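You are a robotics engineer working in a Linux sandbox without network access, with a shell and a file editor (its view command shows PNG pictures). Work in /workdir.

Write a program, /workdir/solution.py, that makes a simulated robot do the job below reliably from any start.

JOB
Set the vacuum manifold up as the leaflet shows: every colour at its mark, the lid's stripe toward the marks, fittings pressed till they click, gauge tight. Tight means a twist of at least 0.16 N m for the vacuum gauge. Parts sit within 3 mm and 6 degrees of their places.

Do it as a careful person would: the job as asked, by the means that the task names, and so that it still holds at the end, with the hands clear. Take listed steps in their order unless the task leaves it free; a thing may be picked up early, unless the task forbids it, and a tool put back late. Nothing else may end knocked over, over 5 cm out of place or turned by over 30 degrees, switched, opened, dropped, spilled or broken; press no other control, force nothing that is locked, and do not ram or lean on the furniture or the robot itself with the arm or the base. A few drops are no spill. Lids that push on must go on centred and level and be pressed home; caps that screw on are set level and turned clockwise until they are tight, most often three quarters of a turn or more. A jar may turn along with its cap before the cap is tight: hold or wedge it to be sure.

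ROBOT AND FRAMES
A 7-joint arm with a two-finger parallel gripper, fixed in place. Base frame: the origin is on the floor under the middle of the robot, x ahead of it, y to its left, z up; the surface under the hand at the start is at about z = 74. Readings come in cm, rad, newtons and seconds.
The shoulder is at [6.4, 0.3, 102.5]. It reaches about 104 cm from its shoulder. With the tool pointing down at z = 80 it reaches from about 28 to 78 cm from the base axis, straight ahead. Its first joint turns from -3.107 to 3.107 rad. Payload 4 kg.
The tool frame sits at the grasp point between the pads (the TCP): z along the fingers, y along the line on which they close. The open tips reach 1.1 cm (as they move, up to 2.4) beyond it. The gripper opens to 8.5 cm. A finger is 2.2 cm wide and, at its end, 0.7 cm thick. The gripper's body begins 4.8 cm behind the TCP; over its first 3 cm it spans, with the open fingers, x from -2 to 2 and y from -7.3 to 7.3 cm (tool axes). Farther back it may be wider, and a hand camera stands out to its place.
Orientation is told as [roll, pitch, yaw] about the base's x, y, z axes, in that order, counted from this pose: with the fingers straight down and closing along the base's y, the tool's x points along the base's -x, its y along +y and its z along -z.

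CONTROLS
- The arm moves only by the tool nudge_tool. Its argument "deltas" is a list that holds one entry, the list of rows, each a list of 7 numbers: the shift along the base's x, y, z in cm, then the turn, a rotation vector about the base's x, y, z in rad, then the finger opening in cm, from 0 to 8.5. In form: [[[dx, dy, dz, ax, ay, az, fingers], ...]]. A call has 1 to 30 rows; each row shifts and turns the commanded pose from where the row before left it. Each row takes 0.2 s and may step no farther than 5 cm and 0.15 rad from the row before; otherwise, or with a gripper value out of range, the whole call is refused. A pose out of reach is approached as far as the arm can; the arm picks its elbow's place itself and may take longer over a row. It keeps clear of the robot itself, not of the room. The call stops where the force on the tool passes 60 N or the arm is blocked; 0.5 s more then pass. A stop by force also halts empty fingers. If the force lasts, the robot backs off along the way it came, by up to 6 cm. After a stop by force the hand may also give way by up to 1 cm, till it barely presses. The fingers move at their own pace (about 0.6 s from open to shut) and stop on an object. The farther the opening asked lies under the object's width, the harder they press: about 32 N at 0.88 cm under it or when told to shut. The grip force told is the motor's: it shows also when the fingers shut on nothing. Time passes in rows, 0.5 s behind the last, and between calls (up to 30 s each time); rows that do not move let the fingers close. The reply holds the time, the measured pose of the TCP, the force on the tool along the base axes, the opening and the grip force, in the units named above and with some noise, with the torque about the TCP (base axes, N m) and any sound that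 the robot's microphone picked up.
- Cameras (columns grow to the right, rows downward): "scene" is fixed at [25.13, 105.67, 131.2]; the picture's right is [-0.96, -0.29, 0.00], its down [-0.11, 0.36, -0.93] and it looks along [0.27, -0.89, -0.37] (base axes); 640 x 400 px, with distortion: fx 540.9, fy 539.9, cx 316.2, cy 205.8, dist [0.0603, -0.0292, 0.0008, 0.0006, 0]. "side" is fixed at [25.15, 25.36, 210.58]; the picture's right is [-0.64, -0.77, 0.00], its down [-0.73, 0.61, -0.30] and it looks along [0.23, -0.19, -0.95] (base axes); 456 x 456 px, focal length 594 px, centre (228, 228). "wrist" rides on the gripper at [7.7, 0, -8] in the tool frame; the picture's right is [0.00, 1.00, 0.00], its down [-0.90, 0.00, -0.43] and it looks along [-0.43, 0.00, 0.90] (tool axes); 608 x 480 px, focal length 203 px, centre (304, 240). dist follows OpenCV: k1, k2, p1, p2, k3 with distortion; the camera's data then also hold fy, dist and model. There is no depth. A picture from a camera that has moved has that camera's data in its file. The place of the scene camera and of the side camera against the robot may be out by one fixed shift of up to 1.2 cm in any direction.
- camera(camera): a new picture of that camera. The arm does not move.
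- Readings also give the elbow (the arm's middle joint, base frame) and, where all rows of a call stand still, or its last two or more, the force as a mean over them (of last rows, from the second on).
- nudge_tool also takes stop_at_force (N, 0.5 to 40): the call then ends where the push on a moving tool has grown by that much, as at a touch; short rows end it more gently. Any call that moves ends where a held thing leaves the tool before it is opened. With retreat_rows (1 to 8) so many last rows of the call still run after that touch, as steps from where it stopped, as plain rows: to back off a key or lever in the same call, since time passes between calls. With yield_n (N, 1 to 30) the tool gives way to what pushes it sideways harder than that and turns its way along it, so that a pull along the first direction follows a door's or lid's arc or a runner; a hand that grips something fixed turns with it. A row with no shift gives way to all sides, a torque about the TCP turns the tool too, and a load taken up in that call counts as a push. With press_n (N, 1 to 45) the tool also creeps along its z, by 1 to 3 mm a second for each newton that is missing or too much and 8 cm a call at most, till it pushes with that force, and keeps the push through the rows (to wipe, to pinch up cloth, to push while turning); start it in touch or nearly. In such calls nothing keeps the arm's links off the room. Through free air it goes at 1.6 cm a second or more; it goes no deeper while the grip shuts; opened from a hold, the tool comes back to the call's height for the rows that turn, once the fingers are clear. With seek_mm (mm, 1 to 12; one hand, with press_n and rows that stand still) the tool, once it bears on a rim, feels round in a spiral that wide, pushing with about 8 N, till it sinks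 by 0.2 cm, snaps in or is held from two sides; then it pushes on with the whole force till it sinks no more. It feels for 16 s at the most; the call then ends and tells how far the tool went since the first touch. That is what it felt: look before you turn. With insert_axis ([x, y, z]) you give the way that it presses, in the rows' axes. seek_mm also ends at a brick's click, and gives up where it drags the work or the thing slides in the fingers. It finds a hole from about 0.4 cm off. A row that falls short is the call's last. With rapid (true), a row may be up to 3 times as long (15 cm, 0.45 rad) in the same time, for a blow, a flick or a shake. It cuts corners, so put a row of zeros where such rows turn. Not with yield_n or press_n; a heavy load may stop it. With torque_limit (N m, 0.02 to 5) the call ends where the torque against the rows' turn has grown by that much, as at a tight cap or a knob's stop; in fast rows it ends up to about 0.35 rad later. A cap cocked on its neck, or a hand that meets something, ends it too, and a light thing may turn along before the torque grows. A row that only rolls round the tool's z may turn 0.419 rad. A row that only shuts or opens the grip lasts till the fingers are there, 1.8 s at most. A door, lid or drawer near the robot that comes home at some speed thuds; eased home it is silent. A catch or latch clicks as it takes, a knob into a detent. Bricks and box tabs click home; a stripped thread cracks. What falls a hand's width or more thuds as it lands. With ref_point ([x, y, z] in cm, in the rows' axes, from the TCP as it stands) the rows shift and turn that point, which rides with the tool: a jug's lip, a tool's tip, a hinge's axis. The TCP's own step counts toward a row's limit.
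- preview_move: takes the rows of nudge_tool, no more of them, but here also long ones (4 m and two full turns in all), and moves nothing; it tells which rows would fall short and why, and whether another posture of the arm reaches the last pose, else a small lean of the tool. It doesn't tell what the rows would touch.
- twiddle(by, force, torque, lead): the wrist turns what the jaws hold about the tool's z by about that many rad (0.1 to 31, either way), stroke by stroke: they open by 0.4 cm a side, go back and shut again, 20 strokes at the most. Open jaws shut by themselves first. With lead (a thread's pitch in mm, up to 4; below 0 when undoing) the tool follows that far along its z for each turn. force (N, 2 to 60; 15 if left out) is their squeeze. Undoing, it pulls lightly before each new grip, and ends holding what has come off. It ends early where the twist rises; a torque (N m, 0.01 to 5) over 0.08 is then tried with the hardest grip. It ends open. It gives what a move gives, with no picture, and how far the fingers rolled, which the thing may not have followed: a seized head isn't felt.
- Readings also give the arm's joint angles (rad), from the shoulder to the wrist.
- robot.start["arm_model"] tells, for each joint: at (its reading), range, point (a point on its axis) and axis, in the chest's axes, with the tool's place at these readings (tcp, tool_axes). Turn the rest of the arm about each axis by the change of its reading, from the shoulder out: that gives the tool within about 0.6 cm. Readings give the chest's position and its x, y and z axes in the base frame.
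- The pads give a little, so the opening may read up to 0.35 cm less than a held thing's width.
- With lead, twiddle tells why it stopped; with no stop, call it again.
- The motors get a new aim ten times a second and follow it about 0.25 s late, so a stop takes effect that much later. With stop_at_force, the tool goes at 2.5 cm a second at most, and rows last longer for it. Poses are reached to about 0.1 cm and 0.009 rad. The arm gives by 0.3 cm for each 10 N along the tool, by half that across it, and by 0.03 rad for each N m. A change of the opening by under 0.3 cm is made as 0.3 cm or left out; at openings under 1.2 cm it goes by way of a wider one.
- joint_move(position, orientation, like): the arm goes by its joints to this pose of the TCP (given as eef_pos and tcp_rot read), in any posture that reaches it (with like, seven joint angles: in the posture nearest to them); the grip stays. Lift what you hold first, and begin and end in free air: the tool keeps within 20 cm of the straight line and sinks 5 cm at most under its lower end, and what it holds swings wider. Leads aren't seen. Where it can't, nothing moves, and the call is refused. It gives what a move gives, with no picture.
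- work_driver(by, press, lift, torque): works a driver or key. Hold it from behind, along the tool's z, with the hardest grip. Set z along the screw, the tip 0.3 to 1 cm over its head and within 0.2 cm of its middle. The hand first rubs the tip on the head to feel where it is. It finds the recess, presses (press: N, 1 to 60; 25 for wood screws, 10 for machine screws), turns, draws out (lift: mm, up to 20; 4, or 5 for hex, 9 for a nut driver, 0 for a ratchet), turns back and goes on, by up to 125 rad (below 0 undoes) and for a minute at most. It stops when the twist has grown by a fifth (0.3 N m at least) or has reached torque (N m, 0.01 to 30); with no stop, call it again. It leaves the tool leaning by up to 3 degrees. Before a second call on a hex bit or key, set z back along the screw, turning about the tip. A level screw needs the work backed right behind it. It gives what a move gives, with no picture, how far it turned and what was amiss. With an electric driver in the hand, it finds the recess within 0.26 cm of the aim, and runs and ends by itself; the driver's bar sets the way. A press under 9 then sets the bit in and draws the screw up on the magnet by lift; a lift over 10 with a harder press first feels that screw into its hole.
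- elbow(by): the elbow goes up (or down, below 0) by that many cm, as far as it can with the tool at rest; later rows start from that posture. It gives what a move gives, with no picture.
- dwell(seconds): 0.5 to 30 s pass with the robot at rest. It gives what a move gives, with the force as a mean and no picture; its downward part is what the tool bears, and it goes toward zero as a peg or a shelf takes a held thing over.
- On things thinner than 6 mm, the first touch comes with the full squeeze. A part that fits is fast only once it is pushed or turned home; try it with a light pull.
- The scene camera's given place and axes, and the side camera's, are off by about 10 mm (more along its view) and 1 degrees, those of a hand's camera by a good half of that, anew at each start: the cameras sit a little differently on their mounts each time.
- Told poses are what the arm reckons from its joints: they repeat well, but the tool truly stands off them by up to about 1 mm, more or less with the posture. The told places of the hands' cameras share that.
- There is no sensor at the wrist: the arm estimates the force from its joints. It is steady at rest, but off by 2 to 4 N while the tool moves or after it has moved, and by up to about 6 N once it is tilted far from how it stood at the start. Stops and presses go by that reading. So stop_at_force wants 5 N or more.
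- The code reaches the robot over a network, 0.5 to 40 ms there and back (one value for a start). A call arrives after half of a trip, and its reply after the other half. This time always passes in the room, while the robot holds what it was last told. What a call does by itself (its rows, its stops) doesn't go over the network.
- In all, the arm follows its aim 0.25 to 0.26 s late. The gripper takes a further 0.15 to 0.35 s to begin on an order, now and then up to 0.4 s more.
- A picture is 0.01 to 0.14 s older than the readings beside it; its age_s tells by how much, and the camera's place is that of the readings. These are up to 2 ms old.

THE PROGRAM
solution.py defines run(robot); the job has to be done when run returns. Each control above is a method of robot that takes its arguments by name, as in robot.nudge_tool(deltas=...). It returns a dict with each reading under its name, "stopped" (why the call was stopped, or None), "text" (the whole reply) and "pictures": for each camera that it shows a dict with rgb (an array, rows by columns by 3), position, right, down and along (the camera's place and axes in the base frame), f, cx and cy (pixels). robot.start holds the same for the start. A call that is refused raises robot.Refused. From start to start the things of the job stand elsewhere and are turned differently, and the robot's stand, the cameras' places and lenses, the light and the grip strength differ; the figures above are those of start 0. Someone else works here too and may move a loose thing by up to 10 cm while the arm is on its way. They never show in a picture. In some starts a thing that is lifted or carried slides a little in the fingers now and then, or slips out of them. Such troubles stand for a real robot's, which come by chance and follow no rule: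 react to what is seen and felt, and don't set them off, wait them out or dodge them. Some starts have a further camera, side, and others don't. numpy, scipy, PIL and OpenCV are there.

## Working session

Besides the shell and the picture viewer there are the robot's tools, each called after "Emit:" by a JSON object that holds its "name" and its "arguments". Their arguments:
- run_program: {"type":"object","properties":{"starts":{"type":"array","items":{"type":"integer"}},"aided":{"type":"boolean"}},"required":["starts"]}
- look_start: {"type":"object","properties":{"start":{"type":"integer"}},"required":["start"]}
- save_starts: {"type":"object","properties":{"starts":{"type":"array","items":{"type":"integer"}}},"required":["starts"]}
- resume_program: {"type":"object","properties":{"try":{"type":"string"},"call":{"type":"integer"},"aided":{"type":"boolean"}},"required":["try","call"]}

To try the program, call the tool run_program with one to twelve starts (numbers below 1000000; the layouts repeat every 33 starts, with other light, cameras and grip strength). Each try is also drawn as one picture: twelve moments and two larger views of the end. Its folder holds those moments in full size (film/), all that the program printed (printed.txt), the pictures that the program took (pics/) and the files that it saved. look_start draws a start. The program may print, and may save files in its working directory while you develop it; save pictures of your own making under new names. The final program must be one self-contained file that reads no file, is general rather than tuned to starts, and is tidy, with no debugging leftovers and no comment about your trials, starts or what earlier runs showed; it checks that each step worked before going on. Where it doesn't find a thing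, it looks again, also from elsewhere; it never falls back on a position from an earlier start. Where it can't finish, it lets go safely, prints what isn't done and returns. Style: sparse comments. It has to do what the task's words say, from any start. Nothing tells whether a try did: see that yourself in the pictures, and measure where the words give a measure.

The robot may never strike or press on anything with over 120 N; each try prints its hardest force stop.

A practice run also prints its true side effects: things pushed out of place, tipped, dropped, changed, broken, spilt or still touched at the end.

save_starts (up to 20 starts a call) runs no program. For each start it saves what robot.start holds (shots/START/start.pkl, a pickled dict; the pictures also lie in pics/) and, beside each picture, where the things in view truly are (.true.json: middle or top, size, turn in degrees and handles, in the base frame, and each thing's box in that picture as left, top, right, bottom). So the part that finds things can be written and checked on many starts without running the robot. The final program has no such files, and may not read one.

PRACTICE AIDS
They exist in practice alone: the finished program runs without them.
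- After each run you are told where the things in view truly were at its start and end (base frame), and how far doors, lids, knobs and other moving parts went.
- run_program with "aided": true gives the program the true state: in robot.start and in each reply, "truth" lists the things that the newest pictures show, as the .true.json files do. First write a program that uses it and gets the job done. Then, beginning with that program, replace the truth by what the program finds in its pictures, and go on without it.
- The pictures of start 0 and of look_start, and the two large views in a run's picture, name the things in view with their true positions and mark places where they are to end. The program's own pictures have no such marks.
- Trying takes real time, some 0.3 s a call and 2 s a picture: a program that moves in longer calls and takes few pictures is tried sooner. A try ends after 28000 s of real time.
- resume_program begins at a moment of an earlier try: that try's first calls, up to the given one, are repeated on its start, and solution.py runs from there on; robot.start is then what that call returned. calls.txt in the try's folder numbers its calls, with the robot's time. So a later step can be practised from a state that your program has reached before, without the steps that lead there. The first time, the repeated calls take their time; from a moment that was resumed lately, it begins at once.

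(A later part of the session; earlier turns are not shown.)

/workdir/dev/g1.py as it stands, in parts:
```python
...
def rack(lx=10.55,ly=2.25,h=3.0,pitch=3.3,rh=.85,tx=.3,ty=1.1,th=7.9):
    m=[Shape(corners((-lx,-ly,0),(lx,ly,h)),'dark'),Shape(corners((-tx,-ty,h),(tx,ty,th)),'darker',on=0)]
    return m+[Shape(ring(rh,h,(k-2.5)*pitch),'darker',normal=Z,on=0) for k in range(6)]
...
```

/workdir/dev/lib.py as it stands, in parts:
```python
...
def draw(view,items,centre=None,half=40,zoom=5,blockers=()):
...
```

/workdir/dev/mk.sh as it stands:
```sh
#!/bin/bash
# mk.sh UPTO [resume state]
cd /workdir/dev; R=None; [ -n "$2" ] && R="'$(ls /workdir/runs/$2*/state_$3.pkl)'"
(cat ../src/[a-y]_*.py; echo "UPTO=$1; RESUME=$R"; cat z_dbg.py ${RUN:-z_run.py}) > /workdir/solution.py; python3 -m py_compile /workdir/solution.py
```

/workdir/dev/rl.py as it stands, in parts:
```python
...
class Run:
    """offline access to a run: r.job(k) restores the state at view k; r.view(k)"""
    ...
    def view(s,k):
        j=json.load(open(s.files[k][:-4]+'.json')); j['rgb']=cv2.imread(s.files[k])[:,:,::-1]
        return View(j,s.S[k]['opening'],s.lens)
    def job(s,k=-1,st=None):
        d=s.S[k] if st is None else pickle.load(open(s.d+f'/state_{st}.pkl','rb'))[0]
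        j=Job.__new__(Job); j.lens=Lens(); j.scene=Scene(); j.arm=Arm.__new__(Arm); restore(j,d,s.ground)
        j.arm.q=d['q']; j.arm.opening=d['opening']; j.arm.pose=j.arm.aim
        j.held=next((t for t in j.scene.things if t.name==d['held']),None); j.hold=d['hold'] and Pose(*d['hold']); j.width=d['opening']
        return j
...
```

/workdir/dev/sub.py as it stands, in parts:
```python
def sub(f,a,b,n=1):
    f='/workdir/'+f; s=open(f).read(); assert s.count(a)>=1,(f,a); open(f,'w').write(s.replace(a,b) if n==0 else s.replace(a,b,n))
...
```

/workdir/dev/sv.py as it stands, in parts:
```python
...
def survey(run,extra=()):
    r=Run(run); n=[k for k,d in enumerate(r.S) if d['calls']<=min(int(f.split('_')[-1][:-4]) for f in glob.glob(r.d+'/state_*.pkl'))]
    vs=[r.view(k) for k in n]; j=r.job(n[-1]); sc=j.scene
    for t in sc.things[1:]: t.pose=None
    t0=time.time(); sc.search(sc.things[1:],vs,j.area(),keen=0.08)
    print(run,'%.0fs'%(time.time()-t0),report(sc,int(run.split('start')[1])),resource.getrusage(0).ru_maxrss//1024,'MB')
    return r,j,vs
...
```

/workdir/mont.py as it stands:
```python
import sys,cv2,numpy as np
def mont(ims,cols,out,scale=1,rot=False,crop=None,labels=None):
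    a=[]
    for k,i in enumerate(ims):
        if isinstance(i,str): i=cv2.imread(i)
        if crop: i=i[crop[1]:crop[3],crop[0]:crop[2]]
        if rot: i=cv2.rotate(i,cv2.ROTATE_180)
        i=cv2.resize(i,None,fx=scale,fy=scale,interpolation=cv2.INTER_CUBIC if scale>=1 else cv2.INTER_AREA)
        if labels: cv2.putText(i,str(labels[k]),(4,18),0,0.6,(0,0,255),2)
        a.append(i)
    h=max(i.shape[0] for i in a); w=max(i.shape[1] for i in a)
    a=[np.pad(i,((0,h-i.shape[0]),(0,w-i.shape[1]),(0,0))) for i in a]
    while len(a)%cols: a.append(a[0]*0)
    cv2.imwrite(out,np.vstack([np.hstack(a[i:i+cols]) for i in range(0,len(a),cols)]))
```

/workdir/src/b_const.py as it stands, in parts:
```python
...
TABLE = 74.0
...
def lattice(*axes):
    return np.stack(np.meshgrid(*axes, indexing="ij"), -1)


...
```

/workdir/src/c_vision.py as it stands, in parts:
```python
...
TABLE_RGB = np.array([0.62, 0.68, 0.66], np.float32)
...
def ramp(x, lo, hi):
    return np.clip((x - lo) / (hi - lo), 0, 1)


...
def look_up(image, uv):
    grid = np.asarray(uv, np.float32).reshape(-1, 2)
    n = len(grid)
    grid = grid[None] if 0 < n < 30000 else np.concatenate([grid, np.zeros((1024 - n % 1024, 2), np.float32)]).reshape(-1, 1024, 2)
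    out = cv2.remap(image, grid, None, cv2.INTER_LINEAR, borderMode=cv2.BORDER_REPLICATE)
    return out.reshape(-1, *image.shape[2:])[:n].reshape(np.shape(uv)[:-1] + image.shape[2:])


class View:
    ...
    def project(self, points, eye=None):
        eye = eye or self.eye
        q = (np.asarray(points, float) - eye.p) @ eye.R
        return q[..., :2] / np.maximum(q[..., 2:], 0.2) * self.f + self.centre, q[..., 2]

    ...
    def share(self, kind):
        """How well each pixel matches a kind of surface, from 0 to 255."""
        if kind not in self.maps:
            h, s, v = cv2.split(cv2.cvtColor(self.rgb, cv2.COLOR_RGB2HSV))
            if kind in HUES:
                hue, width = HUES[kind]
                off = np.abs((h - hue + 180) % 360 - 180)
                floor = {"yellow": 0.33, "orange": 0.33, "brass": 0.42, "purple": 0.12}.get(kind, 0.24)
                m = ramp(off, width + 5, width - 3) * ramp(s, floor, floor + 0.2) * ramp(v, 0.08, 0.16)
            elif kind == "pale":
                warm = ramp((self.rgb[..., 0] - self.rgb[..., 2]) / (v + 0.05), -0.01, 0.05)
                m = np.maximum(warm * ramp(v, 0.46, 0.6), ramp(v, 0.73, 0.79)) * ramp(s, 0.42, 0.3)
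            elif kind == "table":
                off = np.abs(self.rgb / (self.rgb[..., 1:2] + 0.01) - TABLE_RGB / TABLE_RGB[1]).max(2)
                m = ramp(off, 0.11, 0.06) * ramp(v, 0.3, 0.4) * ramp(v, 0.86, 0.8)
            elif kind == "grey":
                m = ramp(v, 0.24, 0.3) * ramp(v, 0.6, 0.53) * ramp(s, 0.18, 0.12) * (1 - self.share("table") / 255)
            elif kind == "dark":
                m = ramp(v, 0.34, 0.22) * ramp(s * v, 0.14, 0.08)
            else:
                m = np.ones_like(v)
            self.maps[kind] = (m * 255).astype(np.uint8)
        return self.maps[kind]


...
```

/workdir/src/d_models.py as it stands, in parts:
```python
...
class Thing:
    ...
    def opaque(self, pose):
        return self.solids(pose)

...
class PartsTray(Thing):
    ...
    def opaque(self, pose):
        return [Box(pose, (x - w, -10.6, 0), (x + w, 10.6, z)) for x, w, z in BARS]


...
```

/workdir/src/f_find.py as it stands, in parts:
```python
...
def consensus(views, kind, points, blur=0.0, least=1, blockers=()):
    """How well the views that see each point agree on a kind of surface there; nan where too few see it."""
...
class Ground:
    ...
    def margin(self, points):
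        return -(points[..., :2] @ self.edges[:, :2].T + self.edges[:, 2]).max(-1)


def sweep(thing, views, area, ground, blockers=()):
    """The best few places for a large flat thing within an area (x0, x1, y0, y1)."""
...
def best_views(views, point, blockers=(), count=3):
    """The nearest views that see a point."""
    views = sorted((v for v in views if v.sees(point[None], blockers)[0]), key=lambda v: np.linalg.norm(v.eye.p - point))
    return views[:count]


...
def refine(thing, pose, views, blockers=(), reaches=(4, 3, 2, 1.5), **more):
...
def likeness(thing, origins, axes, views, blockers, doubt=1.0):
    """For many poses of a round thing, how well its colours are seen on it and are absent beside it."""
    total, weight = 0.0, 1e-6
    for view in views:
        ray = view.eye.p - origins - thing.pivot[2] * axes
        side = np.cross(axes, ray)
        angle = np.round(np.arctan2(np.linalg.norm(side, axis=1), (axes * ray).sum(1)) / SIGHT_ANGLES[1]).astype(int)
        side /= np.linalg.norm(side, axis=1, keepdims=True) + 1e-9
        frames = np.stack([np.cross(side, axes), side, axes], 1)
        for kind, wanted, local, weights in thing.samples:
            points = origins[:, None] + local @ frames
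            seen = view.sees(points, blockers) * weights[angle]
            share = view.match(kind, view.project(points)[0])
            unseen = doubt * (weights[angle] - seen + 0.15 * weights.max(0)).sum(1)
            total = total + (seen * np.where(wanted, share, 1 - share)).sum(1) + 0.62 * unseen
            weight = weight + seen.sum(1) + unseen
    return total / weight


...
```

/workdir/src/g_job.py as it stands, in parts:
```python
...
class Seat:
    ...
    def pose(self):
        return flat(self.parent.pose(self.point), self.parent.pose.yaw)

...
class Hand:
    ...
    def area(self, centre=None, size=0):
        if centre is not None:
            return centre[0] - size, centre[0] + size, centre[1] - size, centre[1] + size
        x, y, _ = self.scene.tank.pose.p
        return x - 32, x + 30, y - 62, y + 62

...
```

```bash
cd /workdir; cat src/h_steps.py; cat dev/z_dbg.py dev/z_run.py dev/rl.py dev/sv.py dev/tf.py dev/pl.py dev/sub.py lg.sh sm.sh
```

```text
class Job(Hand):
    """The leaflet's steps."""

    def sight(self, seat, view):
        """Refines the place of a seat's parent from a picture taken just over it. Tells whether it is still about there."""
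        scene, there = self.scene, True
        for thing in [t for t in (scene.tank, scene.rack, scene.lid) if seat.parent.rides_on(t)]:
            blockers = scene.blockers(thing, self.held, scene.tank) + self.load()
            result = fit_flat(thing.model, thing.pose, [view], shift=0.15, spin=0.015, reaches=(6, 4, 2.5, 1.5), blockers=blockers)
            if result.count > 40 and result.score < 1.3 * thing.sure:
                wider = fit_flat(thing.model, thing.pose, [view], shift=0.6, spin=0.04, reaches=(16, 10, 6, 4, 2.5, 1.5), blockers=blockers)
                result = wider if wider.score > 1.3 * result.score else result
            log("  sight", thing.name, "%.2f %d" % (result.score, result.count), result.x[[0, 1, 5]] * (1, 1, 57.3) if result.count else 0)  #DBG
            if result.count > 40:
                there = result.score > thing.sure
                if there:
                    scene.place(thing, result.pose)
        return there

    def hover(self, seat, gap):
        """Sets the held thing upright just over its seat, by pictures of both."""
        arm = self.arm
        for _ in range(3):
            view = self.look()
            self.check_hold(view)
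            if not self.sight(seat, view):
                self.rise(arm.aim.p[2] + 3)
                self.check_tank()
                self.carry(seat.target())
                view = self.look()
                if not self.sight(seat, view):
                    raise Setback("its place is not to be seen")
            now = arm.pose * self.hold
            if len(seat.yaws) < 3:
                want = min(seat.target().poses, key=lambda pose: abs(wrap(pose.yaw - now.yaw)))
            else:
                want = Pose(seat.pose.p, align(now.R[:, 2], Z) @ now.R)
            want += (seat.depth + gap) * Z
            error = now.twist_to(want)
            log("  hover error", error)  #DBG
            self.move(arm.exact(want * self.hold.inv()), step=0.5, swing=0.05)
            if np.linalg.norm(error[:2]) < 0.2 and np.linalg.norm(error[3:]) < 0.04:
                break
        self.move(arm.exact(want * self.hold.inv()), step=0.5)

    def offset(self, seat):
        """The held thing's distance beside its seat, and its height over it."""
        off = (self.arm.pose * self.hold).p - seat.pose.p
        return np.hypot(*off[:2]), off[2]

    def where(self, seat):  #DBG
        now = self.arm.pose * self.hold  #DBG
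        return "%s tilt %s F %s" % ((now.p - seat.pose.p) @ seat.pose.R, (now.R[:2, 2] * 57.3).round(1), self.arm.force)  #DBG

    def push(self, force, rows=2, **options):
        """Presses straight down, giving way to the side load that the last press built up."""
        arm = self.arm
        aside = 0.015 * (arm.force - self.idle) * (1, 1, 0) * (arm.force[2] - self.idle[2] > 6)
        if arm.send([arm.aim + aside] * rows, press_n=float(force), insert_axis=[0, 0, -1], **options):
            arm.aim = arm.pose + -(arm.force - self.idle) * (0.015, 0.015, 0.06)
        log("  push", force, options, {k: v for k, v in arm.reply.items() if k not in KNOWN})  #DBG

    def insert(self, seat):
        """Lowers the held thing into its seat."""
        arm, thing = self.arm, self.held
        for attempt in range(4):
            self.hover(seat, 0.45)
            self.idle = arm.force
            log("  over", self.where(seat))  #DBG
            if seat.depth > 1 or not thing.keys:
                arm.move(arm.aim + -(0.45 + min(seat.depth, 1)) * Z, step=0.2, stop_at_force=6)
            else:
                arm.move(arm.aim + -(0.45 + seat.depth + 0.1) * Z, step=0.12, stop_at_force=5)
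            log("  lowered", self.where(seat), bool(arm.stopped))  #DBG
            if self.offset(seat)[1] > seat.depth - 0.35:
                self.push(6, seek_mm=(2 if thing.keys else 3) + 0.5 * attempt)
                log("  sought", self.where(seat))  #DBG
            aside, height = self.offset(seat)
            if height < max(seat.depth - 0.35, 0.2) and aside < 0.45:
                if height > 0.3 and seat.depth > 1:
                    arm.move(arm.aim + -(height - 0.4) * Z, step=0.4, stop_at_force=8)
                    arm.move(arm.aim + -(self.offset(seat)[1] + 0.3) * Z, step=0.15, stop_at_force=6)
                    log("  down", self.where(seat), bool(arm.stopped))  #DBG
                if self.offset(seat)[1] < max(0.6, seat.spare + 0.1):
                    return
            self.move(arm.aim + (seat.depth + 0.8 - self.offset(seat)[1]) * Z, step=0.4)
        raise Setback("it does not go in")

    def bring(self, thing, views, seat):
        """Takes a thing and sets it into its seat. It is still held afterwards."""
        choice = self.choose(thing, thing.grips(), seat.target())
        if not choice:
            return False
        self.take(thing, views, *choice)
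        self.lift()
        if thing is self.scene.lid:
            self.check_tank()
        self.carry(seat.target())
        self.insert(seat)
        return True

    def rests(self, thing):
        """Poses in which a thing can lie on a bare part of the table, well in reach."""
        scene = self.scene
        obstacles = scene.obstacles(thing)
        size = max(thing.length / 2, 2) if thing.keys else 10
        spots = scene.ground.bare[(scene.ground.bare[:, :2] % 2 == 0).all(1)]
        spots = spots[np.abs(np.linalg.norm(spots[:, :2], axis=1) - 52) < 16]
        space = np.array([min(obstacles.solids and min(s.distance(p + 0.5 * Z) for s in obstacles.solids), scene.ground.margin(p) - 1, size + 5) for p in spots])
        poses = []
        for spot in spots[np.argsort(-space + 0.03 * np.linalg.norm(spots - thing.centre, axis=1))[:1 if thing.keys else 12]]:
            for yaw in deg(np.arange(0, 360, 15)):
                if thing.keys:
                    side = heading(thing.pose.R[2]) if not thing.upright else 0
                    pose = Pose(spot + (thing.radius + 0.1) * Z, turn(Z * yaw) @ turn(-Y * PI / 2) @ turn(-Z * side)) * Pose(-np.array(thing.pivot))
                else:
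                    pose = flat(spot, yaw)
                points = pose(thing.hull())
                if Obstacles(obstacles.solids, 0).gap(points) > 1.2 and scene.ground.margin(points).min() > 1:
                    poses.append(pose)
        return poses

    def shift(self, thing, views, seat):
        """Lays a thing where it can be taken well."""
        before, poses = thing.pose, []
        for pose in self.rests(thing):
            thing.pose = pose
            for grip, _ in self.takes(thing, sorted(thing.grips(), key=lambda g: g.cost)[:24])[:4]:
                if reachable(pose * grip.pose) and (not seat or self.puts(thing, grip.pose, grip.width, seat.target())):
                    poses.append(pose)
                    break
        thing.pose = before
        choice = self.choose(thing, thing.spare_grips(), Target(poses))
        if not choice:
            return False
        self.take(thing, views, *choice)
        self.lift()
        self.set_down(self.carry(Target(poses)))
        return True

    def set_down(self, end):
        arm = self.arm
        self.idle = arm.force
        if arm.move(arm.exact(end + 1 * Z), step=0.5, stop_at_force=7):
            arm.move(arm.exact(end + -0.1 * Z), step=0.2, stop_at_force=6)
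        if arm.pose.p[2] > end.p[2] + 0.6:
            self.push(6, seek_mm=3)
            arm.move(Pose(np.r_[arm.pose.p[:2], end.p[2]], arm.aim.R), step=0.3, stop_at_force=6)
        self.let_go()

    def take_from_above(self, thing, views, turned=0.0):
        """Grips a seated thing along its axis, such that the wrist can then turn it by an angle."""
        grips = [g for g in thing.grips() if g.pose.R[2, 2] < -0.999]
        spin = Pose(thing.pose.p, turn(Z * turned)) * Pose(-thing.pose.p)
        others = self.scene.obstacles(thing)
        options = self.takes(thing, grips)
        options.sort(key=lambda o: abs(wrap(heading((thing.pose * o[0].pose).R[:, 0]) + turned / 2 - heading(thing.centre - SHOULDER))))
        for grip, opening in options:
            tool = thing.pose * grip.pose
            half = Pose(tool.p, turn(Z * turned / 2) @ tool.R)
            if others.hand_gap(spin * tool, grip.width + 0.45) > 0.15:
                for way, _ in plans(self.arm.q, self.arm.aim, tool + 3.5 * Z, self.clearance(opening), [tool, half, spin * tool]):
                    self.take(thing, views, grip, opening, way)
                    self.idle = self.arm.force
                    return
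        raise Setback("no grip from above")

    def tighten(self):
        """Screws the held gauge in. Tells whether it has become tight."""
        arm = self.arm
        for _ in range(6):
            arm.read(self.robot.twiddle(by=12.0, force=15, torque=0.22, lead=1.0))
            log("  twiddle", arm.pose.p, arm.stopped, arm.reply["fingers rolled"])  #DBG
            if "torque asked" in arm.reply["text"]:
                return True
        return False

    def press(self, seat, forces=(15, 24, 30, 36, 44)):
        """Presses the held thing ever harder till it clicks, then eases off. Tells whether it clicked."""
        for force in forces:
            if not self.arm.clicked:
                self.push(force, 7)
                log("  pressed", force, self.where(seat))  #DBG
        self.push(max(self.idle[2], 0) + 3, 8)
        log("  eased", self.where(seat))  #DBG
        return self.arm.clicked

    def wing_error(self, pose):
        """The turn that would make a stopcock's wing point toward the marks."""
        return wrap(self.scene.tank.pose.yaw - PI / 2 - pose.yaw)

    def turn_wing(self):
        arm = self.arm
        for _ in range(3):
            angle = self.wing_error(arm.pose * self.hold)
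            log("  turn %.1f" % np.degrees(angle))  #DBG
            if abs(angle) < 0.02:
                break
            axis = (arm.pose * self.hold).p
            self.move(*[Pose(axis, turn(Z * angle * t)) * Pose(-axis) * arm.aim for t in (0.5, 1)], swing=0.1)
            self.check_hold(self.look())

    def fasten(self, thing, views, seat):
        """Takes a seated thing from above, and screws it tight or turns it right and presses it home."""
        stopcock = thing in self.scene.stopcocks
        self.take_from_above(thing, views, self.wing_error(thing.pose) * stopcock)
        if stopcock:
            self.turn_wing()
        fast = self.tighten() if thing is self.scene.gauge else thing.fast or self.press(seat)
        self.let_go()
        return fast

    def advance(self, thing, seat):
        """Looks at a thing and does what it needs next. Tells whether nothing was left to do."""
        scene = self.scene
        views = self.find(thing)
        log("  at", thing.pose.p, thing.pose.R[:, 2], "yaw %.1f" % np.degrees(thing.pose.yaw), "merit %.2f" % thing.merit, "seat", seat.pose.p)  #DBG
        if not seat.holds(thing):
            thing.fast = False
            if self.bring(thing, views, seat):
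                if thing is scene.plug or thing in scene.columns:
                    thing.fast = self.press(seat)
                elif thing is scene.lid:
                    self.press(seat, (12,))
                self.let_go()
            elif not (self.shift(thing, views, seat) or self.make_room(thing, seat)):
                raise Setback("no grip")
        elif thing.keys and thing not in scene.tubes and not thing.fast or thing in scene.stopcocks and abs(self.wing_error(thing.pose)) > 0.07:
            thing.fast = self.fasten(thing, views, seat)
        else:
            if thing is scene.rack and np.cos(thing.pose.yaw - scene.tank.pose.yaw) < 0:
                thing.pose = thing.pose * flat((0, 0, 0), PI)
            thing.done, thing.parent = True, seat.parent
        return thing.done

    def make_room(self, thing, seat):
        return False

    def install(self, thing, seat):
        for attempt in range(TRIES):
            try:
                log(thing.name, "attempt", attempt)  #DBG
                if self.advance(thing, seat):
                    return True
            except Setback as setback:
                log("  SETBACK", setback)  #DBG
                self.recover()
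        return False

    def put_back(self):
        """Returns the held thing to where it was taken, or else sets it down where it is."""
        arm = self.arm
        try:
            home = self.held.pose * self.hold.inv()
            if np.linalg.norm((home.p - arm.pose.p)[:2]) > 1:
                self.rise(arm.aim.p[2] + 3)
                home = self.carry(Target([self.held.pose], self.lifted))
            self.set_down(home)
        except Setback:
            if self.held and arm.opening > max(self.width - 0.5, 0.1):
                lowest = (arm.pose * self.hold)(self.held.hull())[:, 2].min()
                arm.move(arm.pose + (TABLE - lowest) * Z, step=0.4, stop_at_force=6)
                self.let_go()

    def recover(self):
        """Frees the hand after a setback."""
        arm = self.arm
        if self.held and arm.opening > max(self.width - 0.5, 0.1):
            self.put_back()
        if self.held:
            self.held.pose = None
        self.held, self.hold = None, None
        arm.stay(1, grip=max(arm.grip, arm.opening + 0.6))
        self.rise(min(arm.pose.p[2] + 7, 100))

    def steps(self):
        scene = self.scene
        x = dict(zip(ORDER, PLACES))
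        yield scene.gauge, Seat(scene.tank, GAUGE_PORT - 0.5 * Z, 0.5)
        yield scene.rack, Seat(scene.tank, (0, 0, TANK_FLOOR), RIM_Z - TANK_FLOOR, (0, PI))
        for tube in scene.tubes:
            yield tube, Seat(scene.rack, (x[tube.colour], 0, 0.35), RACK_TOP - 0.35, spare=1.6)
        yield scene.lid, Seat(scene.tank, (0, 0, RIM_Z - LIP), LIP, (0,))
        for fitting in scene.stopcocks + [scene.plug]:
            yield fitting, Seat(scene.lid, (x[fitting.colour], 0, PORT_TOP - LUER), LUER)
        for column, stopcock in zip(scene.columns, scene.stopcocks):
            yield column, Seat(stopcock, (0, 0, stopcock.length - LUER), LUER)
import pickle, time, os, traceback
np.set_printoptions(precision=2, suppress=True, linewidth=250)
_T0 = time.time(); _S = dict(calls=0, clock=0, views=[])
def log(*a):
    with open("log.txt", "a") as f: print("%4d %5.0f" % (_S["calls"], _S["clock"]), *[np.array(x).round(2) if isinstance(x, tuple) else x for x in a], file=f)
class Spy:
    def __init__(s, robot): s.r = robot; s.start = robot.start; s.Refused = robot.Refused
    def __getattr__(s, name):
        def call(**kw):
            _S["calls"] += 1; r = getattr(s.r, name)(**kw); _S["clock"] = r.get("clock", _S["clock"])
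            with open("replies.txt", "a") as f: print(_S["calls"], name, {k: v for k, v in kw.items() if k != "deltas"}, len(kw.get("deltas", [[]])[0]), r["text"].replace("\n", " | "), file=f)
            return r
        return call
def state(job):
    P = lambda p: None if p is None else (p.p, p.R)
    g = job.scene.ground
    return dict(calls=_S["calls"], mount=P(job.lens.mount), table=job.lens.table, things={t.name: (P(t.pose), t.merit, t.done) for t in job.scene.things},
                held=job.held and job.held.name, hold=P(job.hold), opening=job.arm.opening, q=job.arm.q, aim=P(job.arm.aim), rounds=job.rounds)
def restore(job, d, ground=None):
    P = lambda p: None if p is None else Pose(*p)
    job.lens.mount, job.lens.table, job.rounds = P(d["mount"]), d["table"], d["rounds"]
    for t in job.scene.things:
        p, t.merit, t.done = d["things"][t.name]; t.pose = P(p)
    for t, seat in job.steps():
        if t.done: t.parent = seat.parent
    if ground: job.scene.ground = Ground.__new__(Ground); job.scene.ground.__dict__ = ground
    job.arm.aim = P(d["aim"]); job.arm.grip = min(d["opening"], 8.5)
_look = Hand.look
def look(self):
    v = _look(self); _S["views"].append(state(self)); pickle.dump(_S["views"], open("views.pkl", "wb")); log("  look", len(_S["views"]) - 1); return v
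Hand.look = look
def mark(job, name):
    pickle.dump((state(job), job.scene.ground.__dict__), open("state_%d.pkl" % _S["calls"], "wb")); log("MARK", name, "real %.0f" % (time.time() - _T0))
def begin(robot, resume=None):
    job = Job(Spy(robot))
    if resume:
        d, g = pickle.load(open(resume, "rb")); restore(job, d, g); _S["calls"] = d["calls"]
    return job

KNOWN={'clock','eef_pos','tcp_rot','force','torque','opening','gripper_force','joint angles','elbow',"joints allow a turn about the tool's z of",'chest position','chest axes','text','pictures','mean force'}
def run(robot):
    job = begin(robot, RESUME)
    try:
        if not RESUME:
            job.survey(); mark(job, "survey")
            log("missing", [t.name for t in job.scene.things if not t.pose])
        for k, (thing, seat) in enumerate(job.steps()):
            if not thing.done and k < UPTO:
                ok = job.install(thing, seat); mark(job, thing.name + " " + str(ok))
                if not ok:
                    print("failed", thing.name)
                    if thing in (job.scene.rack, job.scene.lid): break
    except Exception:
        log(traceback.format_exc()); print(traceback.format_exc()[-150:])
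from lib import *
import json
exec(compile(open('/workdir/dev/z_dbg.py').read().split('_look =')[0].replace('def log(','def _log('),'dbg','exec'),globals())
np.set_printoptions(precision=2,suppress=True,linewidth=200)
def log(*a): print(*a)
import lib
class Run:
    """offline access to a run: r.job(k) restores the state at view k; r.view(k)"""
    def __init__(s,name):
        s.d=glob.glob(f'/workdir/runs/{name}')[0]; s.S=pickle.load(open(s.d+'/views.pkl','rb'))
        s.files=sorted(glob.glob(s.d+'/pics/*_wrist.png'),key=lambda f:int(os.path.basename(f).split('_')[0]))[-len(s.S):]
        st=sorted(glob.glob(s.d+'/state_*.pkl')); s.ground=pickle.load(open(st[0],'rb'))[1] if st else None
        s.lens=Lens(); s.lens.mount=Pose(*s.S[-1]['mount']); s.lens.table=s.S[-1]['table']
    def view(s,k):
        j=json.load(open(s.files[k][:-4]+'.json')); j['rgb']=cv2.imread(s.files[k])[:,:,::-1]
        return View(j,s.S[k]['opening'],s.lens)
    def job(s,k=-1,st=None):
        d=s.S[k] if st is None else pickle.load(open(s.d+f'/state_{st}.pkl','rb'))[0]
        j=Job.__new__(Job); j.lens=Lens(); j.scene=Scene(); j.arm=Arm.__new__(Arm); restore(j,d,s.ground)
        j.arm.q=d['q']; j.arm.opening=d['opening']; j.arm.pose=j.arm.aim
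        j.held=next((t for t in j.scene.things if t.name==d['held']),None); j.hold=d['hold'] and Pose(*d['hold']); j.width=d['opening']
        return j
    def draw(s,k,centre=None,half=(130,100),zoom=2,st=None):
        v=s.view(k); j=s.job(k if st is None else st); it=[(t.model,v.tool*j.hold if t is j.held else t.pose) for t in j.scene.things if t.pose and t.model]
        if isinstance(centre,str): t=[t for t in j.scene.things if t.name==centre][0]; centre=v.tool(j.hold(t.pivot)) if t is j.held else t.centre
        if centre is None: centre=v.tool((0,0,2))
        im=draw(v,it,centre,half,zoom); cv2.putText(im,str(k),(4,18),0,0.6,(0,0,255),2); return im
def T(j,name): return [t for t in j.scene.things if t.name==name][0]
if __name__=='__main__':
    # rl.py RUN cols zoom half centre|- views...
    r=Run(sys.argv[1]); z=float(sys.argv[3]); h=int(sys.argv[4]); c=None if sys.argv[5]=='-' else sys.argv[5]
    mont([r.draw(int(k.split(':')[0]),c,(h,int(h*.8)),z,int(k.split(':')[1]) if ':' in k else None) for k in sys.argv[6:]],int(sys.argv[2]),'/workdir/v/a.png')
from rl import *
from tf import report
import time,resource,lib
def survey(run,extra=()):
    r=Run(run); n=[k for k,d in enumerate(r.S) if d['calls']<=min(int(f.split('_')[-1][:-4]) for f in glob.glob(r.d+'/state_*.pkl'))]
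    vs=[r.view(k) for k in n]; j=r.job(n[-1]); sc=j.scene
    for t in sc.things[1:]: t.pose=None
    t0=time.time(); sc.search(sc.things[1:],vs,j.area(),keen=0.08)
    print(run,'%.0fs'%(time.time()-t0),report(sc,int(run.split('start')[1])),resource.getrusage(0).ru_maxrss//1024,'MB')
    return r,j,vs
if __name__=='__main__':
    for a in sys.argv[1:]: survey(a)
from lib import *
from tr import truth
import time
NAMES={'rack':'collection rack','lid':'manifold lid','plug':'blanking plug'}
def terr(th,tr):
    n=NAMES.get(th.name,th.name.replace(' tube',' collection tube').replace(' column',' filter column'))
    if n not in tr or th.pose is None: return None
    c=th.pose({Rack:(0,0,3.93),Lid:(0,0,1.33),Stopcock:(.29,0,1.6)}.get(type(th),(0,0,th.length/2))); return np.linalg.norm(c-tr[n]['centre'])
def short(th): return th.name.split()[0][:3]+(th.name.split()[-1][:3].title() if ' ' in th.name else '')
def report(sc,s):
    tr=truth(s%33); line=[]
    for th in sc.things[2:]:
        e=terr(th,tr)
        if th.pose is None: line.append(short(th)+' NONE')
        elif e is not None and e>.3: line.append('%s %.2f e%.2f!'%(short(th),th.merit,e))
        elif th.merit<.45: line.append('%s %.2f'%(short(th),th.merit))
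    return ' | '.join(line)
def scene(s,close=False):
    V,T=loadx(f'010_start{s}')
    W=[v for v in V if close or v.eye.p[2]>102]
    area=(T.p[0]-30,T.p[0]+28,-66,56); t0=time.time()
    sc=Scene(); sc.tank.pose=T; sc.ground=Ground(W); sc.search(sc.things[1:],W,area)
    print(s,'%.0fs'%(time.time()-t0),report(sc,s))
    return V,sc
if __name__=='__main__':
    import lib
    if os.environ.get('V'): lib.VERBOSE=1
    ims=[]
    for s in sys.argv[2:]:
        V,sc=scene(int(s),sys.argv[1]=='c'); items=[(o.model,o.pose) for o in sc.things if o.model and o.pose]
        ims+=[draw(V[-9],items,sc.parts_tray.pose([6,0,1]),(128,110),3),draw(V[-3],items,sc.lid_tray.pose([0,0,1]),(192,165),2)]
    mont(ims[:4],2,'../v/a.png')
from rl import *
import time,lib
lib.log=log
def plan(run,view,name,spare=False):
    r=Run(run); j=r.job(view); t=T(j,name); seat=[s for th,s in j.steps() if th is t][0]
    t0=time.time(); gs=t.grips(); tk=j.takes(t,gs); print(len(gs),'grips',len(tk),'takes %.1fs'%(time.time()-t0))
    ob=j.scene.obstacles(t); n=0
    for g,o in tk[:40:5]:
        j.width=g.width; tool=t.pose*g.pose
        print(' ',g.pose.p,g.pose.R[2],'%.2f'%o,'reach',reachable(tool),'up',[round(ob.hand_gap(tool+h*Z,o,0.5),2) for h in (0.7,1.5,2.5,3.5)],'puts',len(j.puts(t,g.pose,g.width,seat.target())),'best gap %.2f'%max(ob.hand_gap(p*g.pose,g.width) for p in seat.target().poses))
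    t0=time.time(); print(j.choose(t,gs,seat.target()) is not None,'%.1fs'%(time.time()-t0))
    return r,j,t,seat
if __name__=='__main__': plan(sys.argv[1],int(sys.argv[2]),sys.argv[3])
def sub(f,a,b,n=1):
    f='/workdir/'+f; s=open(f).read(); assert s.count(a)>=1,(f,a); open(f,'w').write(s.replace(a,b) if n==0 else s.replace(a,b,n))
def between_(f,a,b,new):
    f='/workdir/'+f; s=open(f).read(); i=s.index(a); j=s.index(b,i) if b else len(s); open(f,'w').write(s[:i]+new+s[j:])
A,B,C,D,E,F,G,H=['src/'+n+'.py' for n in 'a_head b_const c_vision d_models e_arm f_find g_job h_steps'.split()]
#!/bin/bash
# lg.sh RUN [from] [n]
grep -v "  look" /workdir/runs/$1/log.txt | tail -n +${2:-1} | head -${3:-60} | cut -c1-${4:-200}
#!/bin/bash
# sm.sh RUNPREFIX : one line per start
for d in $(ls -d /workdir/runs/$1* | sort -V); do echo "$(basename $d): $(grep -h 'MARK\|SETBACK\|missing \[.*\]$\|HEARD\|Error' $d/log.txt | grep -v searched | cut -c12- | sed -E 's/MARK (.*) True real [0-9]+/+\1/; s/MARK (.*) False real [0-9]+/FAIL(\1)/; s/MARK survey real/S/; s/  SETBACK /!/; s/; the commanded.*//; s/stopped in row [0-9]+: //; s/  HEARD /~/; s/(red|yellow|green|blue|purple) (t|s|c)(ube|topcock|olumn)/\1\U\2/g; s/ellow|reen|lue|urple//g' | uniq -c | sed -E 's/^ *1 //; s/^ *([0-9]+) /\1x/' | tr '\n' ' ') [$(grep MARK $d/log.txt | tail -1 | awk '{print $NF}')s]"; done
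```

```bash
cd /workdir/dev; cat lib.py; python3 - <<'E'
from sub import *
sub(F,"    total, weight = 0.0, 1e-6\n","    total, weight = np.zeros(len(origins)), 1e-6\n")
sub('dev/tf.py',"        ims+=[draw(V[-9],items,sc.parts_tray.pose([6,0,1]),(128,110),3),draw(V[-3],items,sc.lid_tray.pose([0,0,1]),(192,165),2)]","        ims+=[draw(V[-9],items,sc.parts_tray.pose([6,0,1]),(128,110),3),draw(V[-3],items,sc.lid_tray.pose([0,0,1]) if sc.lid_tray.pose else sc.lid.centre,(192,165),2)]")
E
cat > t.py <<'E'
from sv import *
r=Run('026_start9'); n=[k for k,d in enumerate(r.S) if d['calls']<=min(int(f.split('_')[-1][:-4]) for f in glob.glob(r.d+'/state_*.pkl'))]
vs=[r.view(k) for k in n]; j=r.job(n[-1]); sc=j.scene
covers=[s for t in (sc.lid,sc.rack) if t.pose for s in t.opaque(t.pose)]
poses=sweep(sc.lid_tray,vs,j.area(),sc.ground,covers)
for p in poses:
    f=refine(sc.lid_tray,p,best_views(vs,p.p,count=4),covers,(8,6,4,3,2)); print(p.p,np.degrees(p.yaw),f.pose.p,np.degrees(f.pose.yaw),f.score,f.count)
print(sc.lid.pose.p, sc.rack.pose.p)
bv=best_views(vs,sc.lid.pose.p,count=4)
mont([draw(v,[(sc.lid_tray.model,f.pose)],sc.lid.pose.p,(200,160),1.5) for v in bv],2,'../v/a.png')
E
python3 t.py
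```

```text
import sys,glob,pickle,os
sys.path.insert(0,'/workdir')
_ns={}
for _f in sorted(glob.glob('/workdir/src/[a-y]_*.py')):
    exec(compile(open(_f).read(),_f,'exec'),globals())
from mont import mont
np.set_printoptions(precision=3,suppress=True,linewidth=200)
def draw(view,items,centre=None,half=40,zoom=5,blockers=()):
    im=np.clip(view.rgb*255,0,255).astype(np.uint8)[:,:,::-1]
    if centre is None: c=view.centre; 
    else: c=view.project(centre)[0]
    hx,hy=(half,half) if np.isscalar(half) else half
    M=np.array([[zoom,0,zoom*(hx-c[0])],[0,zoom,zoom*(hy-c[1])]],float)
    im=cv2.warpAffine(im,M,(int(2*hx*zoom),int(2*hy*zoom)),flags=cv2.INTER_CUBIC)
    for model,pose in items:
        P,uv,n,o=outline(model,pose,view,1.5,blockers)
        for u in uv@M[:,:2].T+M[:,2]: cv2.circle(im,(int(round(u[0])),int(round(u[1]))),1 if zoom>2 else 0,(255,0,255),-1)
    return im
from scipy.optimize import least_squares
def hull_dist(view,pts,uv):
    a=view.project(pts)[0]; o=cv2.convexHull(a.astype(np.float32),returnPoints=False).ravel(); a=a[o]
    s=np.roll(a,-1,0)-a; n=np.c_[s[:,1],-s[:,0]]/(np.linalg.norm(s,axis=1)[:,None]+1e-9)
    return (uv@n.T-(a*n).sum(1)).max(1)
def measure(fn,par,inst,sig=(1,1,1,.1,.1,.3),reaches=(5,3,2,2),blockers=(),psig=0.3,quiet=False):
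    """inst: list of [pose, views, extra kwargs]"""
    names=list(par); p=np.array([par[k] for k in names],float); p0=p.copy(); sig=np.array(sig,float)
    poses=[i[0] for i in inst]
    for reach in reaches:
        obs=[]
        for j,i in enumerate(inst):
            m=fn(**dict(zip(names,p)),**(i[2] if len(i)>2 else {}))
            for v in i[1]:
                P,uv,n,o=outline(m,poses[j],v,1.5,blockers)
                if not len(uv): continue
                off,s=find_edges(m,v,uv,n,o,reach); k=s>0.4
                obs.append((j,v,(uv+n*off[:,None])[k],o[k]))
        def res(x):
            out=[(x[:len(p)]-p0)/psig]; ms=[fn(**dict(zip(names,x[:len(p)])),**(i[2] if len(i)>2 else {})) for i in inst]
            T=[poses[j].moved(x[len(p)+6*j:len(p)+6*j+6]) for j in range(len(inst))]
            for j in range(len(inst)): out.append(x[len(p)+6*j:len(p)+6*j+6]/sig)
            for j,v,uv,o in obs:
                for k in set(o): out.append(hull_dist(v,T[j](ms[j][k].points),uv[o==k]))
            return np.concatenate(out)
        r=least_squares(res,np.r_[p,np.zeros(6*len(inst))],loss='cauchy',f_scale=reach/4,max_nfev=12,diff_step=None)
        p=r.x[:len(p)]; poses=[poses[j].moved(r.x[len(p)+6*j:len(p)+6*j+6]) for j in range(len(inst))]
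    if not quiet:
        print({k:round(float(v),3) for k,v in zip(names,p)},'mad %.2f'%np.median(np.abs(r.fun)))
        for q in poses: print('   ',q.p,'yaw %.1f'%np.degrees(q.yaw),'z',q.R[:,2])
    return dict(zip(names,p)),poses
def load(run,mount=None):
    L=pickle.load(open(glob.glob(f'/workdir/runs/{run}*/log.pkl')[0],'rb'))
    lens=Lens()
    if mount: lens.mount=Pose(*pickle.load(open(mount,'rb')))
    return L,[View(l,l['opening'],lens) for l in L if 'right' in l and l['rgb'].shape[1]==608]
def loadx(run):
    d=f'/workdir/runs/{run}'
    L=pickle.load(open(d+'/log.pkl','rb')); st=pickle.load(open(d+'/state.pkl','rb'))
    lens=Lens(); lens.mount=Pose(*st['mount']); lens.table=st['table']
    return [View(l,l['opening'],lens) for l in L],Pose(*st['tank'])

def wire(view,solids,scale=1):
    im=np.clip(view.rgb*255,0,255).astype(np.uint8)[:,:,::-1].copy(); im=cv2.resize(im,None,fx=scale,fy=scale)
    for b in solids:
        c=corners(-b.half,b.half)
        for i,j in combinations(range(8),2):
            if (c[i]!=c[j]).sum()==1:
                uv,d=view.project(b.pose(np.linspace(c[i],c[j],40)))
                for u in uv[d>1]*scale: cv2.circle(im,(int(u[0]),int(u[1])),1,(255,0,255),-1)
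    return im
def log(*a): pass
[52.7  31.35 74.  ] -180.0 [52.64 31.44 74.  ] 179.67524152875737 0.11198383322134363 1032
[52.7  31.85 74.  ] 0.0 [53.14 31.44 74.  ] -0.32743659341567455 0.19983623247070267 957
[53.7  31.35 74.  ] -5.0 [53.56 30.97 74.  ] -6.155457317145704 0.16109253095520343 980
[53.2  31.35 74.  ] 175.0 [53.27 31.24 74.  ] 176.46386224477945 0.1050018864750662 986
[54.7  31.35 74.  ] 5.0 [54.68 31.19 74.  ] 3.7783682490464785 0.149521668481768 993
[86.7  -3.65 74.  ] -90.0 [86.79 -3.56 74.  ] -89.78347407819011 0.17329957638639457 686
[ 55.05 -31.09  74.54] [ 65.64 -29.3   75.05]
```

View /workdir/v/a.png

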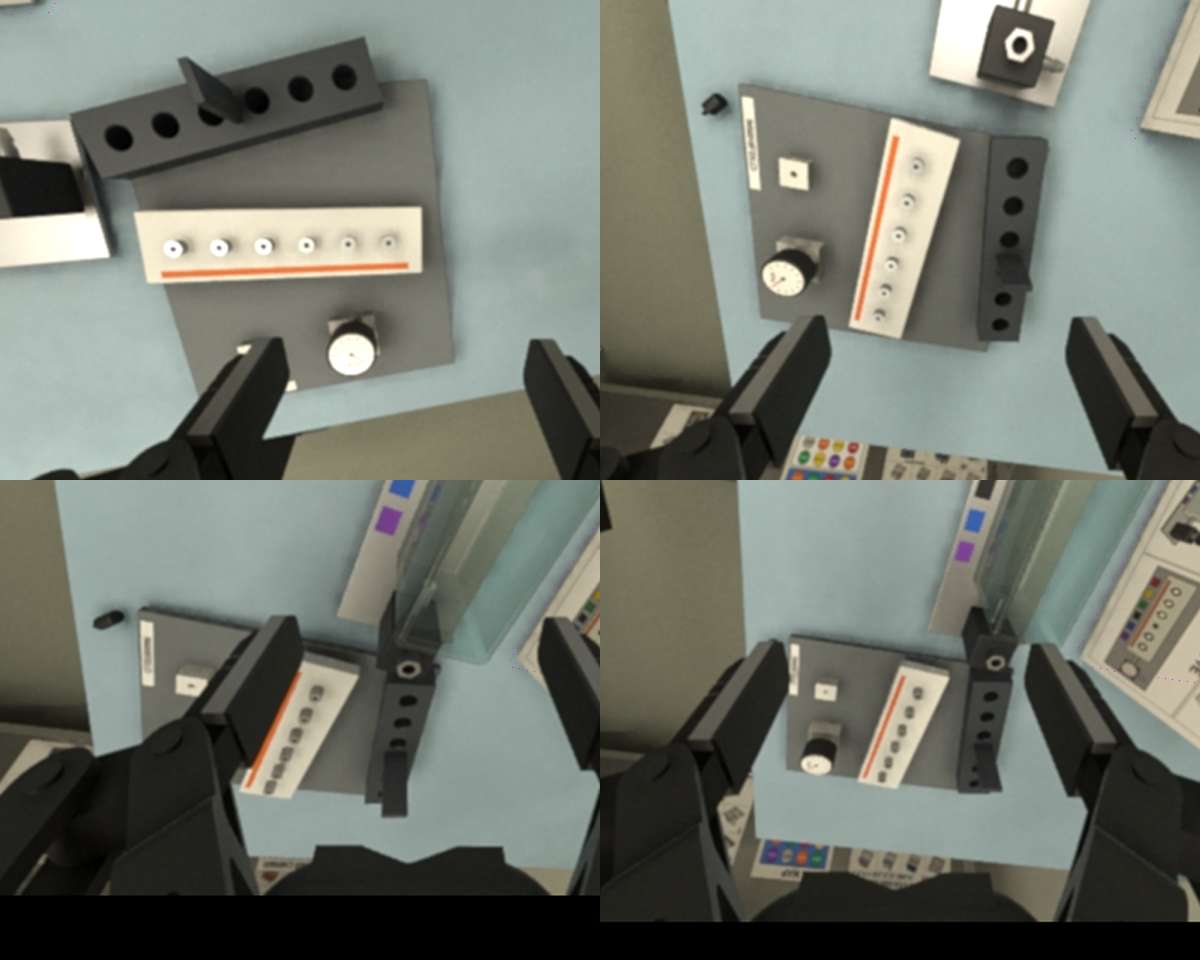

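```bash
cd /workdir/dev; cat > t.py <<'E'
from sv import *
r=Run('026_start9'); n=[k for k,d in enumerate(r.S) if d['calls']<=min(int(f.split('_')[-1][:-4]) for f in glob.glob(r.d+'/state_*.pkl'))]
vs=[r.view(k) for k in n]; j=r.job(n[-1]); sc=j.scene
bv=best_views(vs,sc.lid.pose.p,count=4)
area=j.area()
cells = lattice(np.arange(area[0] - 14, area[1] + 14, 0.25), np.arange(area[2] - 14, area[3] + 14, 0.25), [TABLE])[:, :, 0]
covers=[s for t in (sc.lid,sc.rack) if t.pose for s in t.opaque(t.pose)]
ims=[]
for kind,z in (('grey',1),('table',.5),('pale',2.3)):
    m=np.nan_to_num(consensus(vs,kind,cells+z*Z,blockers=covers),nan=.25)*(sc.ground.margin(cells)>-1.5)
    ims.append(cv2.cvtColor((m*255).astype(np.uint8),cv2.COLOR_GRAY2BGR))
mont(ims,2,'../v/a.png')
for v in bv:
    print(look_up(v.rgb,v.project(np.array([[50,-28,75.],[60,-28,75],[48,-38,75]]))[0]))
E
python3 t.py
```

```text
[[0.49 0.49 0.44]
 [0.41 0.41 0.37]
 [0.44 0.44 0.4 ]]
[[0.48 0.48 0.44]
 [0.39 0.39 0.36]
 [0.39 0.39 0.35]]
[[0.13 0.13 0.11]
 [0.33 0.33 0.3 ]
 [0.11 0.11 0.09]]
[[0.38 0.38 0.34]
 [0.35 0.36 0.32]
 [0.35 0.35 0.32]]
```

View /workdir/v/a.png

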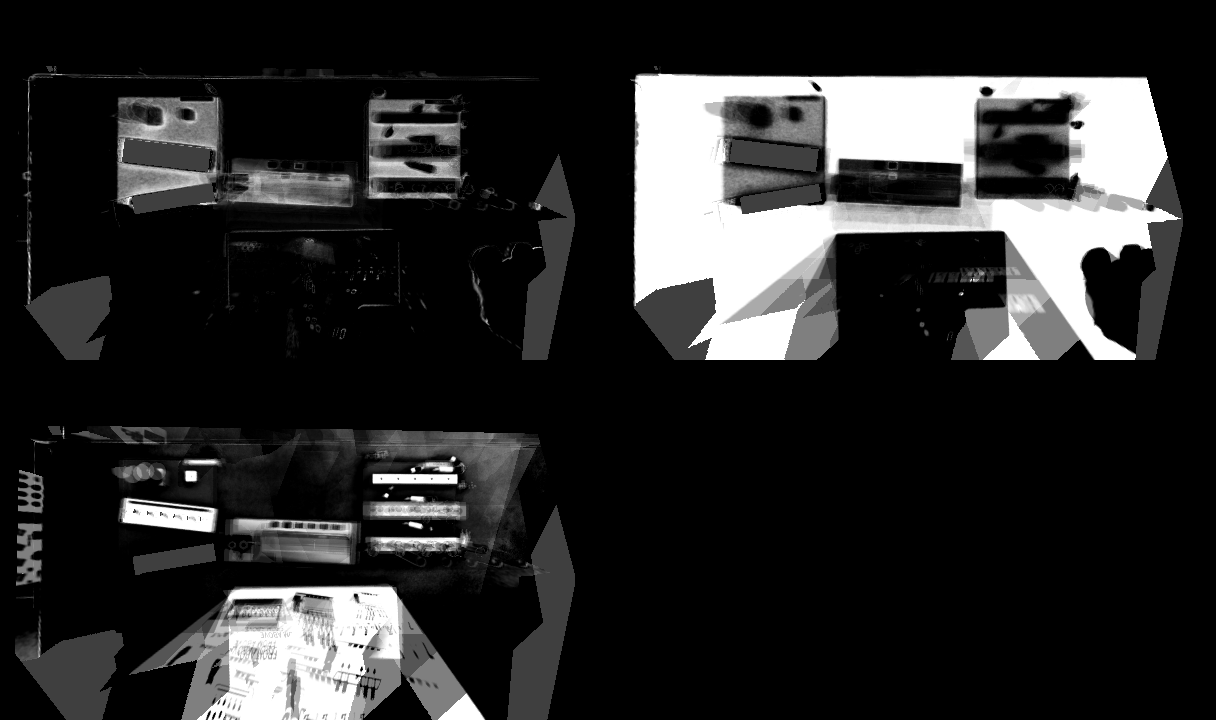

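```bash
cd /workdir/dev; python3 - <<'E'
from sub import *
sub(C,"""                off = np.abs(self.rgb / (self.rgb[..., 1:2] + 0.01) - TABLE_RGB / TABLE_RGB[1]).max(2)
                m = ramp(off, 0.11, 0.06) * ramp(v, 0.3, 0.4) * ramp(v, 0.86, 0.8)
""","""                off = self.rgb / (self.rgb[..., 1:2] + 0.01) - TABLE_RGB / TABLE_RGB[1]
                m = ramp(np.abs(off).max(2), 0.11, 0.06) * ramp(off[..., 0] - off[..., 2], 0.13, 0.08) * ramp(v, 0.3, 0.4) * ramp(v, 0.86, 0.8)
""")
E
cat > t.py <<'E'
from sv import *
import lib
for run in ('026_start9','026_start7','026_start4','026_start5'):
    survey(run)
E
python3 t.py; python3 tf.py c 0 2 12 15 22 25 28 31
```

```text
026_start9 18s redCol 0.63 e0.48! | purCol NONE 313 MB
026_start7 17s  313 MB
026_start4 19s greCol NONE | greSto 0.67 e0.36! 313 MB
026_start5 17s lid 0.70 e0.60! | greCol 0.36 e1.50! | plu 0.52 e0.58! 313 MB
0 16s 
2 16s redTub 1.00 e0.35! | yelTub 1.00 e0.35! | greTub 0.85 e0.34! | bluTub 0.50 e0.37! | purTub 1.00 e0.34! | redCol 0.79 e0.31! | yelCol 0.65 e0.33! | greCol 0.55 e0.40! | yelSto 0.69 e0.33! | plu NONE
12 17s gau NONE
15 14s lid 0.60 e0.36! | greSto NONE
22 15s lid NONE | greCol 0.43 | greSto 0.56 e0.33!
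25 15s redSto NONE
28 17s greTub 0.45 | bluTub 0.44
31 15s 
```

```bash
cd /workdir; ls runs/026_start7/state_*; tail -3 runs/026_start7/log.txt; C=$(ls runs/026_start7/state_* | sed 's/.*state_//; s/.pkl//' | sort -n | tail -1); echo $C; dev/mk.sh 19 026_start7 $C; tail -2 runs/026_start7/calls.txt | cut -c1-200
```

```text
runs/026_start7/state_119.pkl
runs/026_start7/state_151.pkl
runs/026_start7/state_184.pkl
runs/026_start7/state_214.pkl
runs/026_start7/state_244.pkl
runs/026_start7/state_277.pkl
runs/026_start7/state_310.pkl
runs/026_start7/state_35.pkl
runs/026_start7/state_89.pkl
 310   658   refit lid 0.73 663 [-0.12 -0.02  0.12]
 310   658   at [63.38  3.74 83.68] [ 0. -0.  1.] yaw -85.0 merit 0.73 seat [63.6   3.81 83.58]
 310   658 MARK lid True real 1179
310
309 658.4 s nudge_tool
310 658.5 s camera
```

Emit:
{"name": "resume_program", "arguments": {"try": "026_start7", "call": 310}}

```text
start 7: the program ran to its end; ended at 4172 s after 2359 calls; force stops 0; side effects: none; picture: runs/027_start7/film.png
truly, at the start (base frame, cm): manifold tank middle [63.6, 0.6, 79.1], turned -84.0 degrees; collection rack middle [71.4, -31.2, 79.0], turned -92.0 degrees; manifold lid middle [60.0, -32.4, 76.4], turned -101.0 degrees; red collection tube middle [66.7, 34.7, 79.2], turned -90.0 degrees; yellow collection tube middle [66.7, 22.1, 79.2], turned -90.0 degrees; green collection tube middle [66.7, 30.5, 79.2], turned -90.0 degrees; blue collection tube middle [66.7, 38.9, 79.2], turned -90.0 degrees; purple collection tube middle [66.7, 26.3, 79.2], turned -90.0 degrees; red stopcock middle [50.4, 22.1, 77.1], turned -90.0 degrees; red filter column middle [63.3, 37.8, 75.9], turned -29.0 degrees; yellow stopcock middle [40.5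, 30.9, 74.5], turned 169.0 degrees; yellow filter column middle [47.7, 37.4, 75.9], turned -9.0 degrees; green stopcock middle [46.7, 24.0, 75.6], turned 163.0 degrees; green filter column middle [63.2, 24.3, 75.9], turned -164.0 degrees; blanking plug middle [52.3, -22.3, 75.7], turned -100.0 degrees; blue stopcock middle [62.5, 30.0, 75.6], turned -47.0 degrees
truly, at the end (base frame, cm): manifold tank middle [63.5, 0.6, 79.1], turned -85.0 degrees; collection rack middle [63.4, 3.9, 79.3], turned -85.0 degrees; manifold lid middle [63.5, 3.7, 84.9], turned -85.0 degrees; red collection tube middle [62.5, 12.2, 79.5], turned -130.0 degrees; yellow collection tube middle [62.9, 8.9, 79.5], turned 66.0 degrees; green collection tube middle [63.2, 5.6, 79.5], turned -174.0 degrees; blue collection tube middle [63.8, -1.0, 79.5], turned -55.0 degrees; purple collection tube middle [64.1, -4.2, 79.5], turned 96.0 degrees; red stopcock middle [62.4, 12.0, 87.1], turned -89.0 degrees; red filter column middle [63.3, 37.7, 75.9], turned -24.0 degrees; yellow stopcock middle [62.7, 8.6, 87.1], turned -82.0 degrees; yellow filter column middle [63.0, 8.7, 91.4], turned -145.0 degrees; green stopcock middle [63.2, 5.6, 87.2], turned -162.0 degrees; green filter column middle [63.2, 24.3, 75.9], turned -164.0 degrees; blanking plug middle [52.3, -22.5, 75.7], turned -91.0 degrees; blue stopcock middle [62.5, 30.0, 75.6], turned -47.0 degrees
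failed green stopcock
failed blue stopcock
failed purple stopcock
failed plug
failed red column
rn flat(self.parent.pose(self.point), self.parent.pose.yaw)
                ~~~~~~~~~~~~~~~~^^^^^^^^^^^^
TypeError: 'NoneType' object is not callable
```

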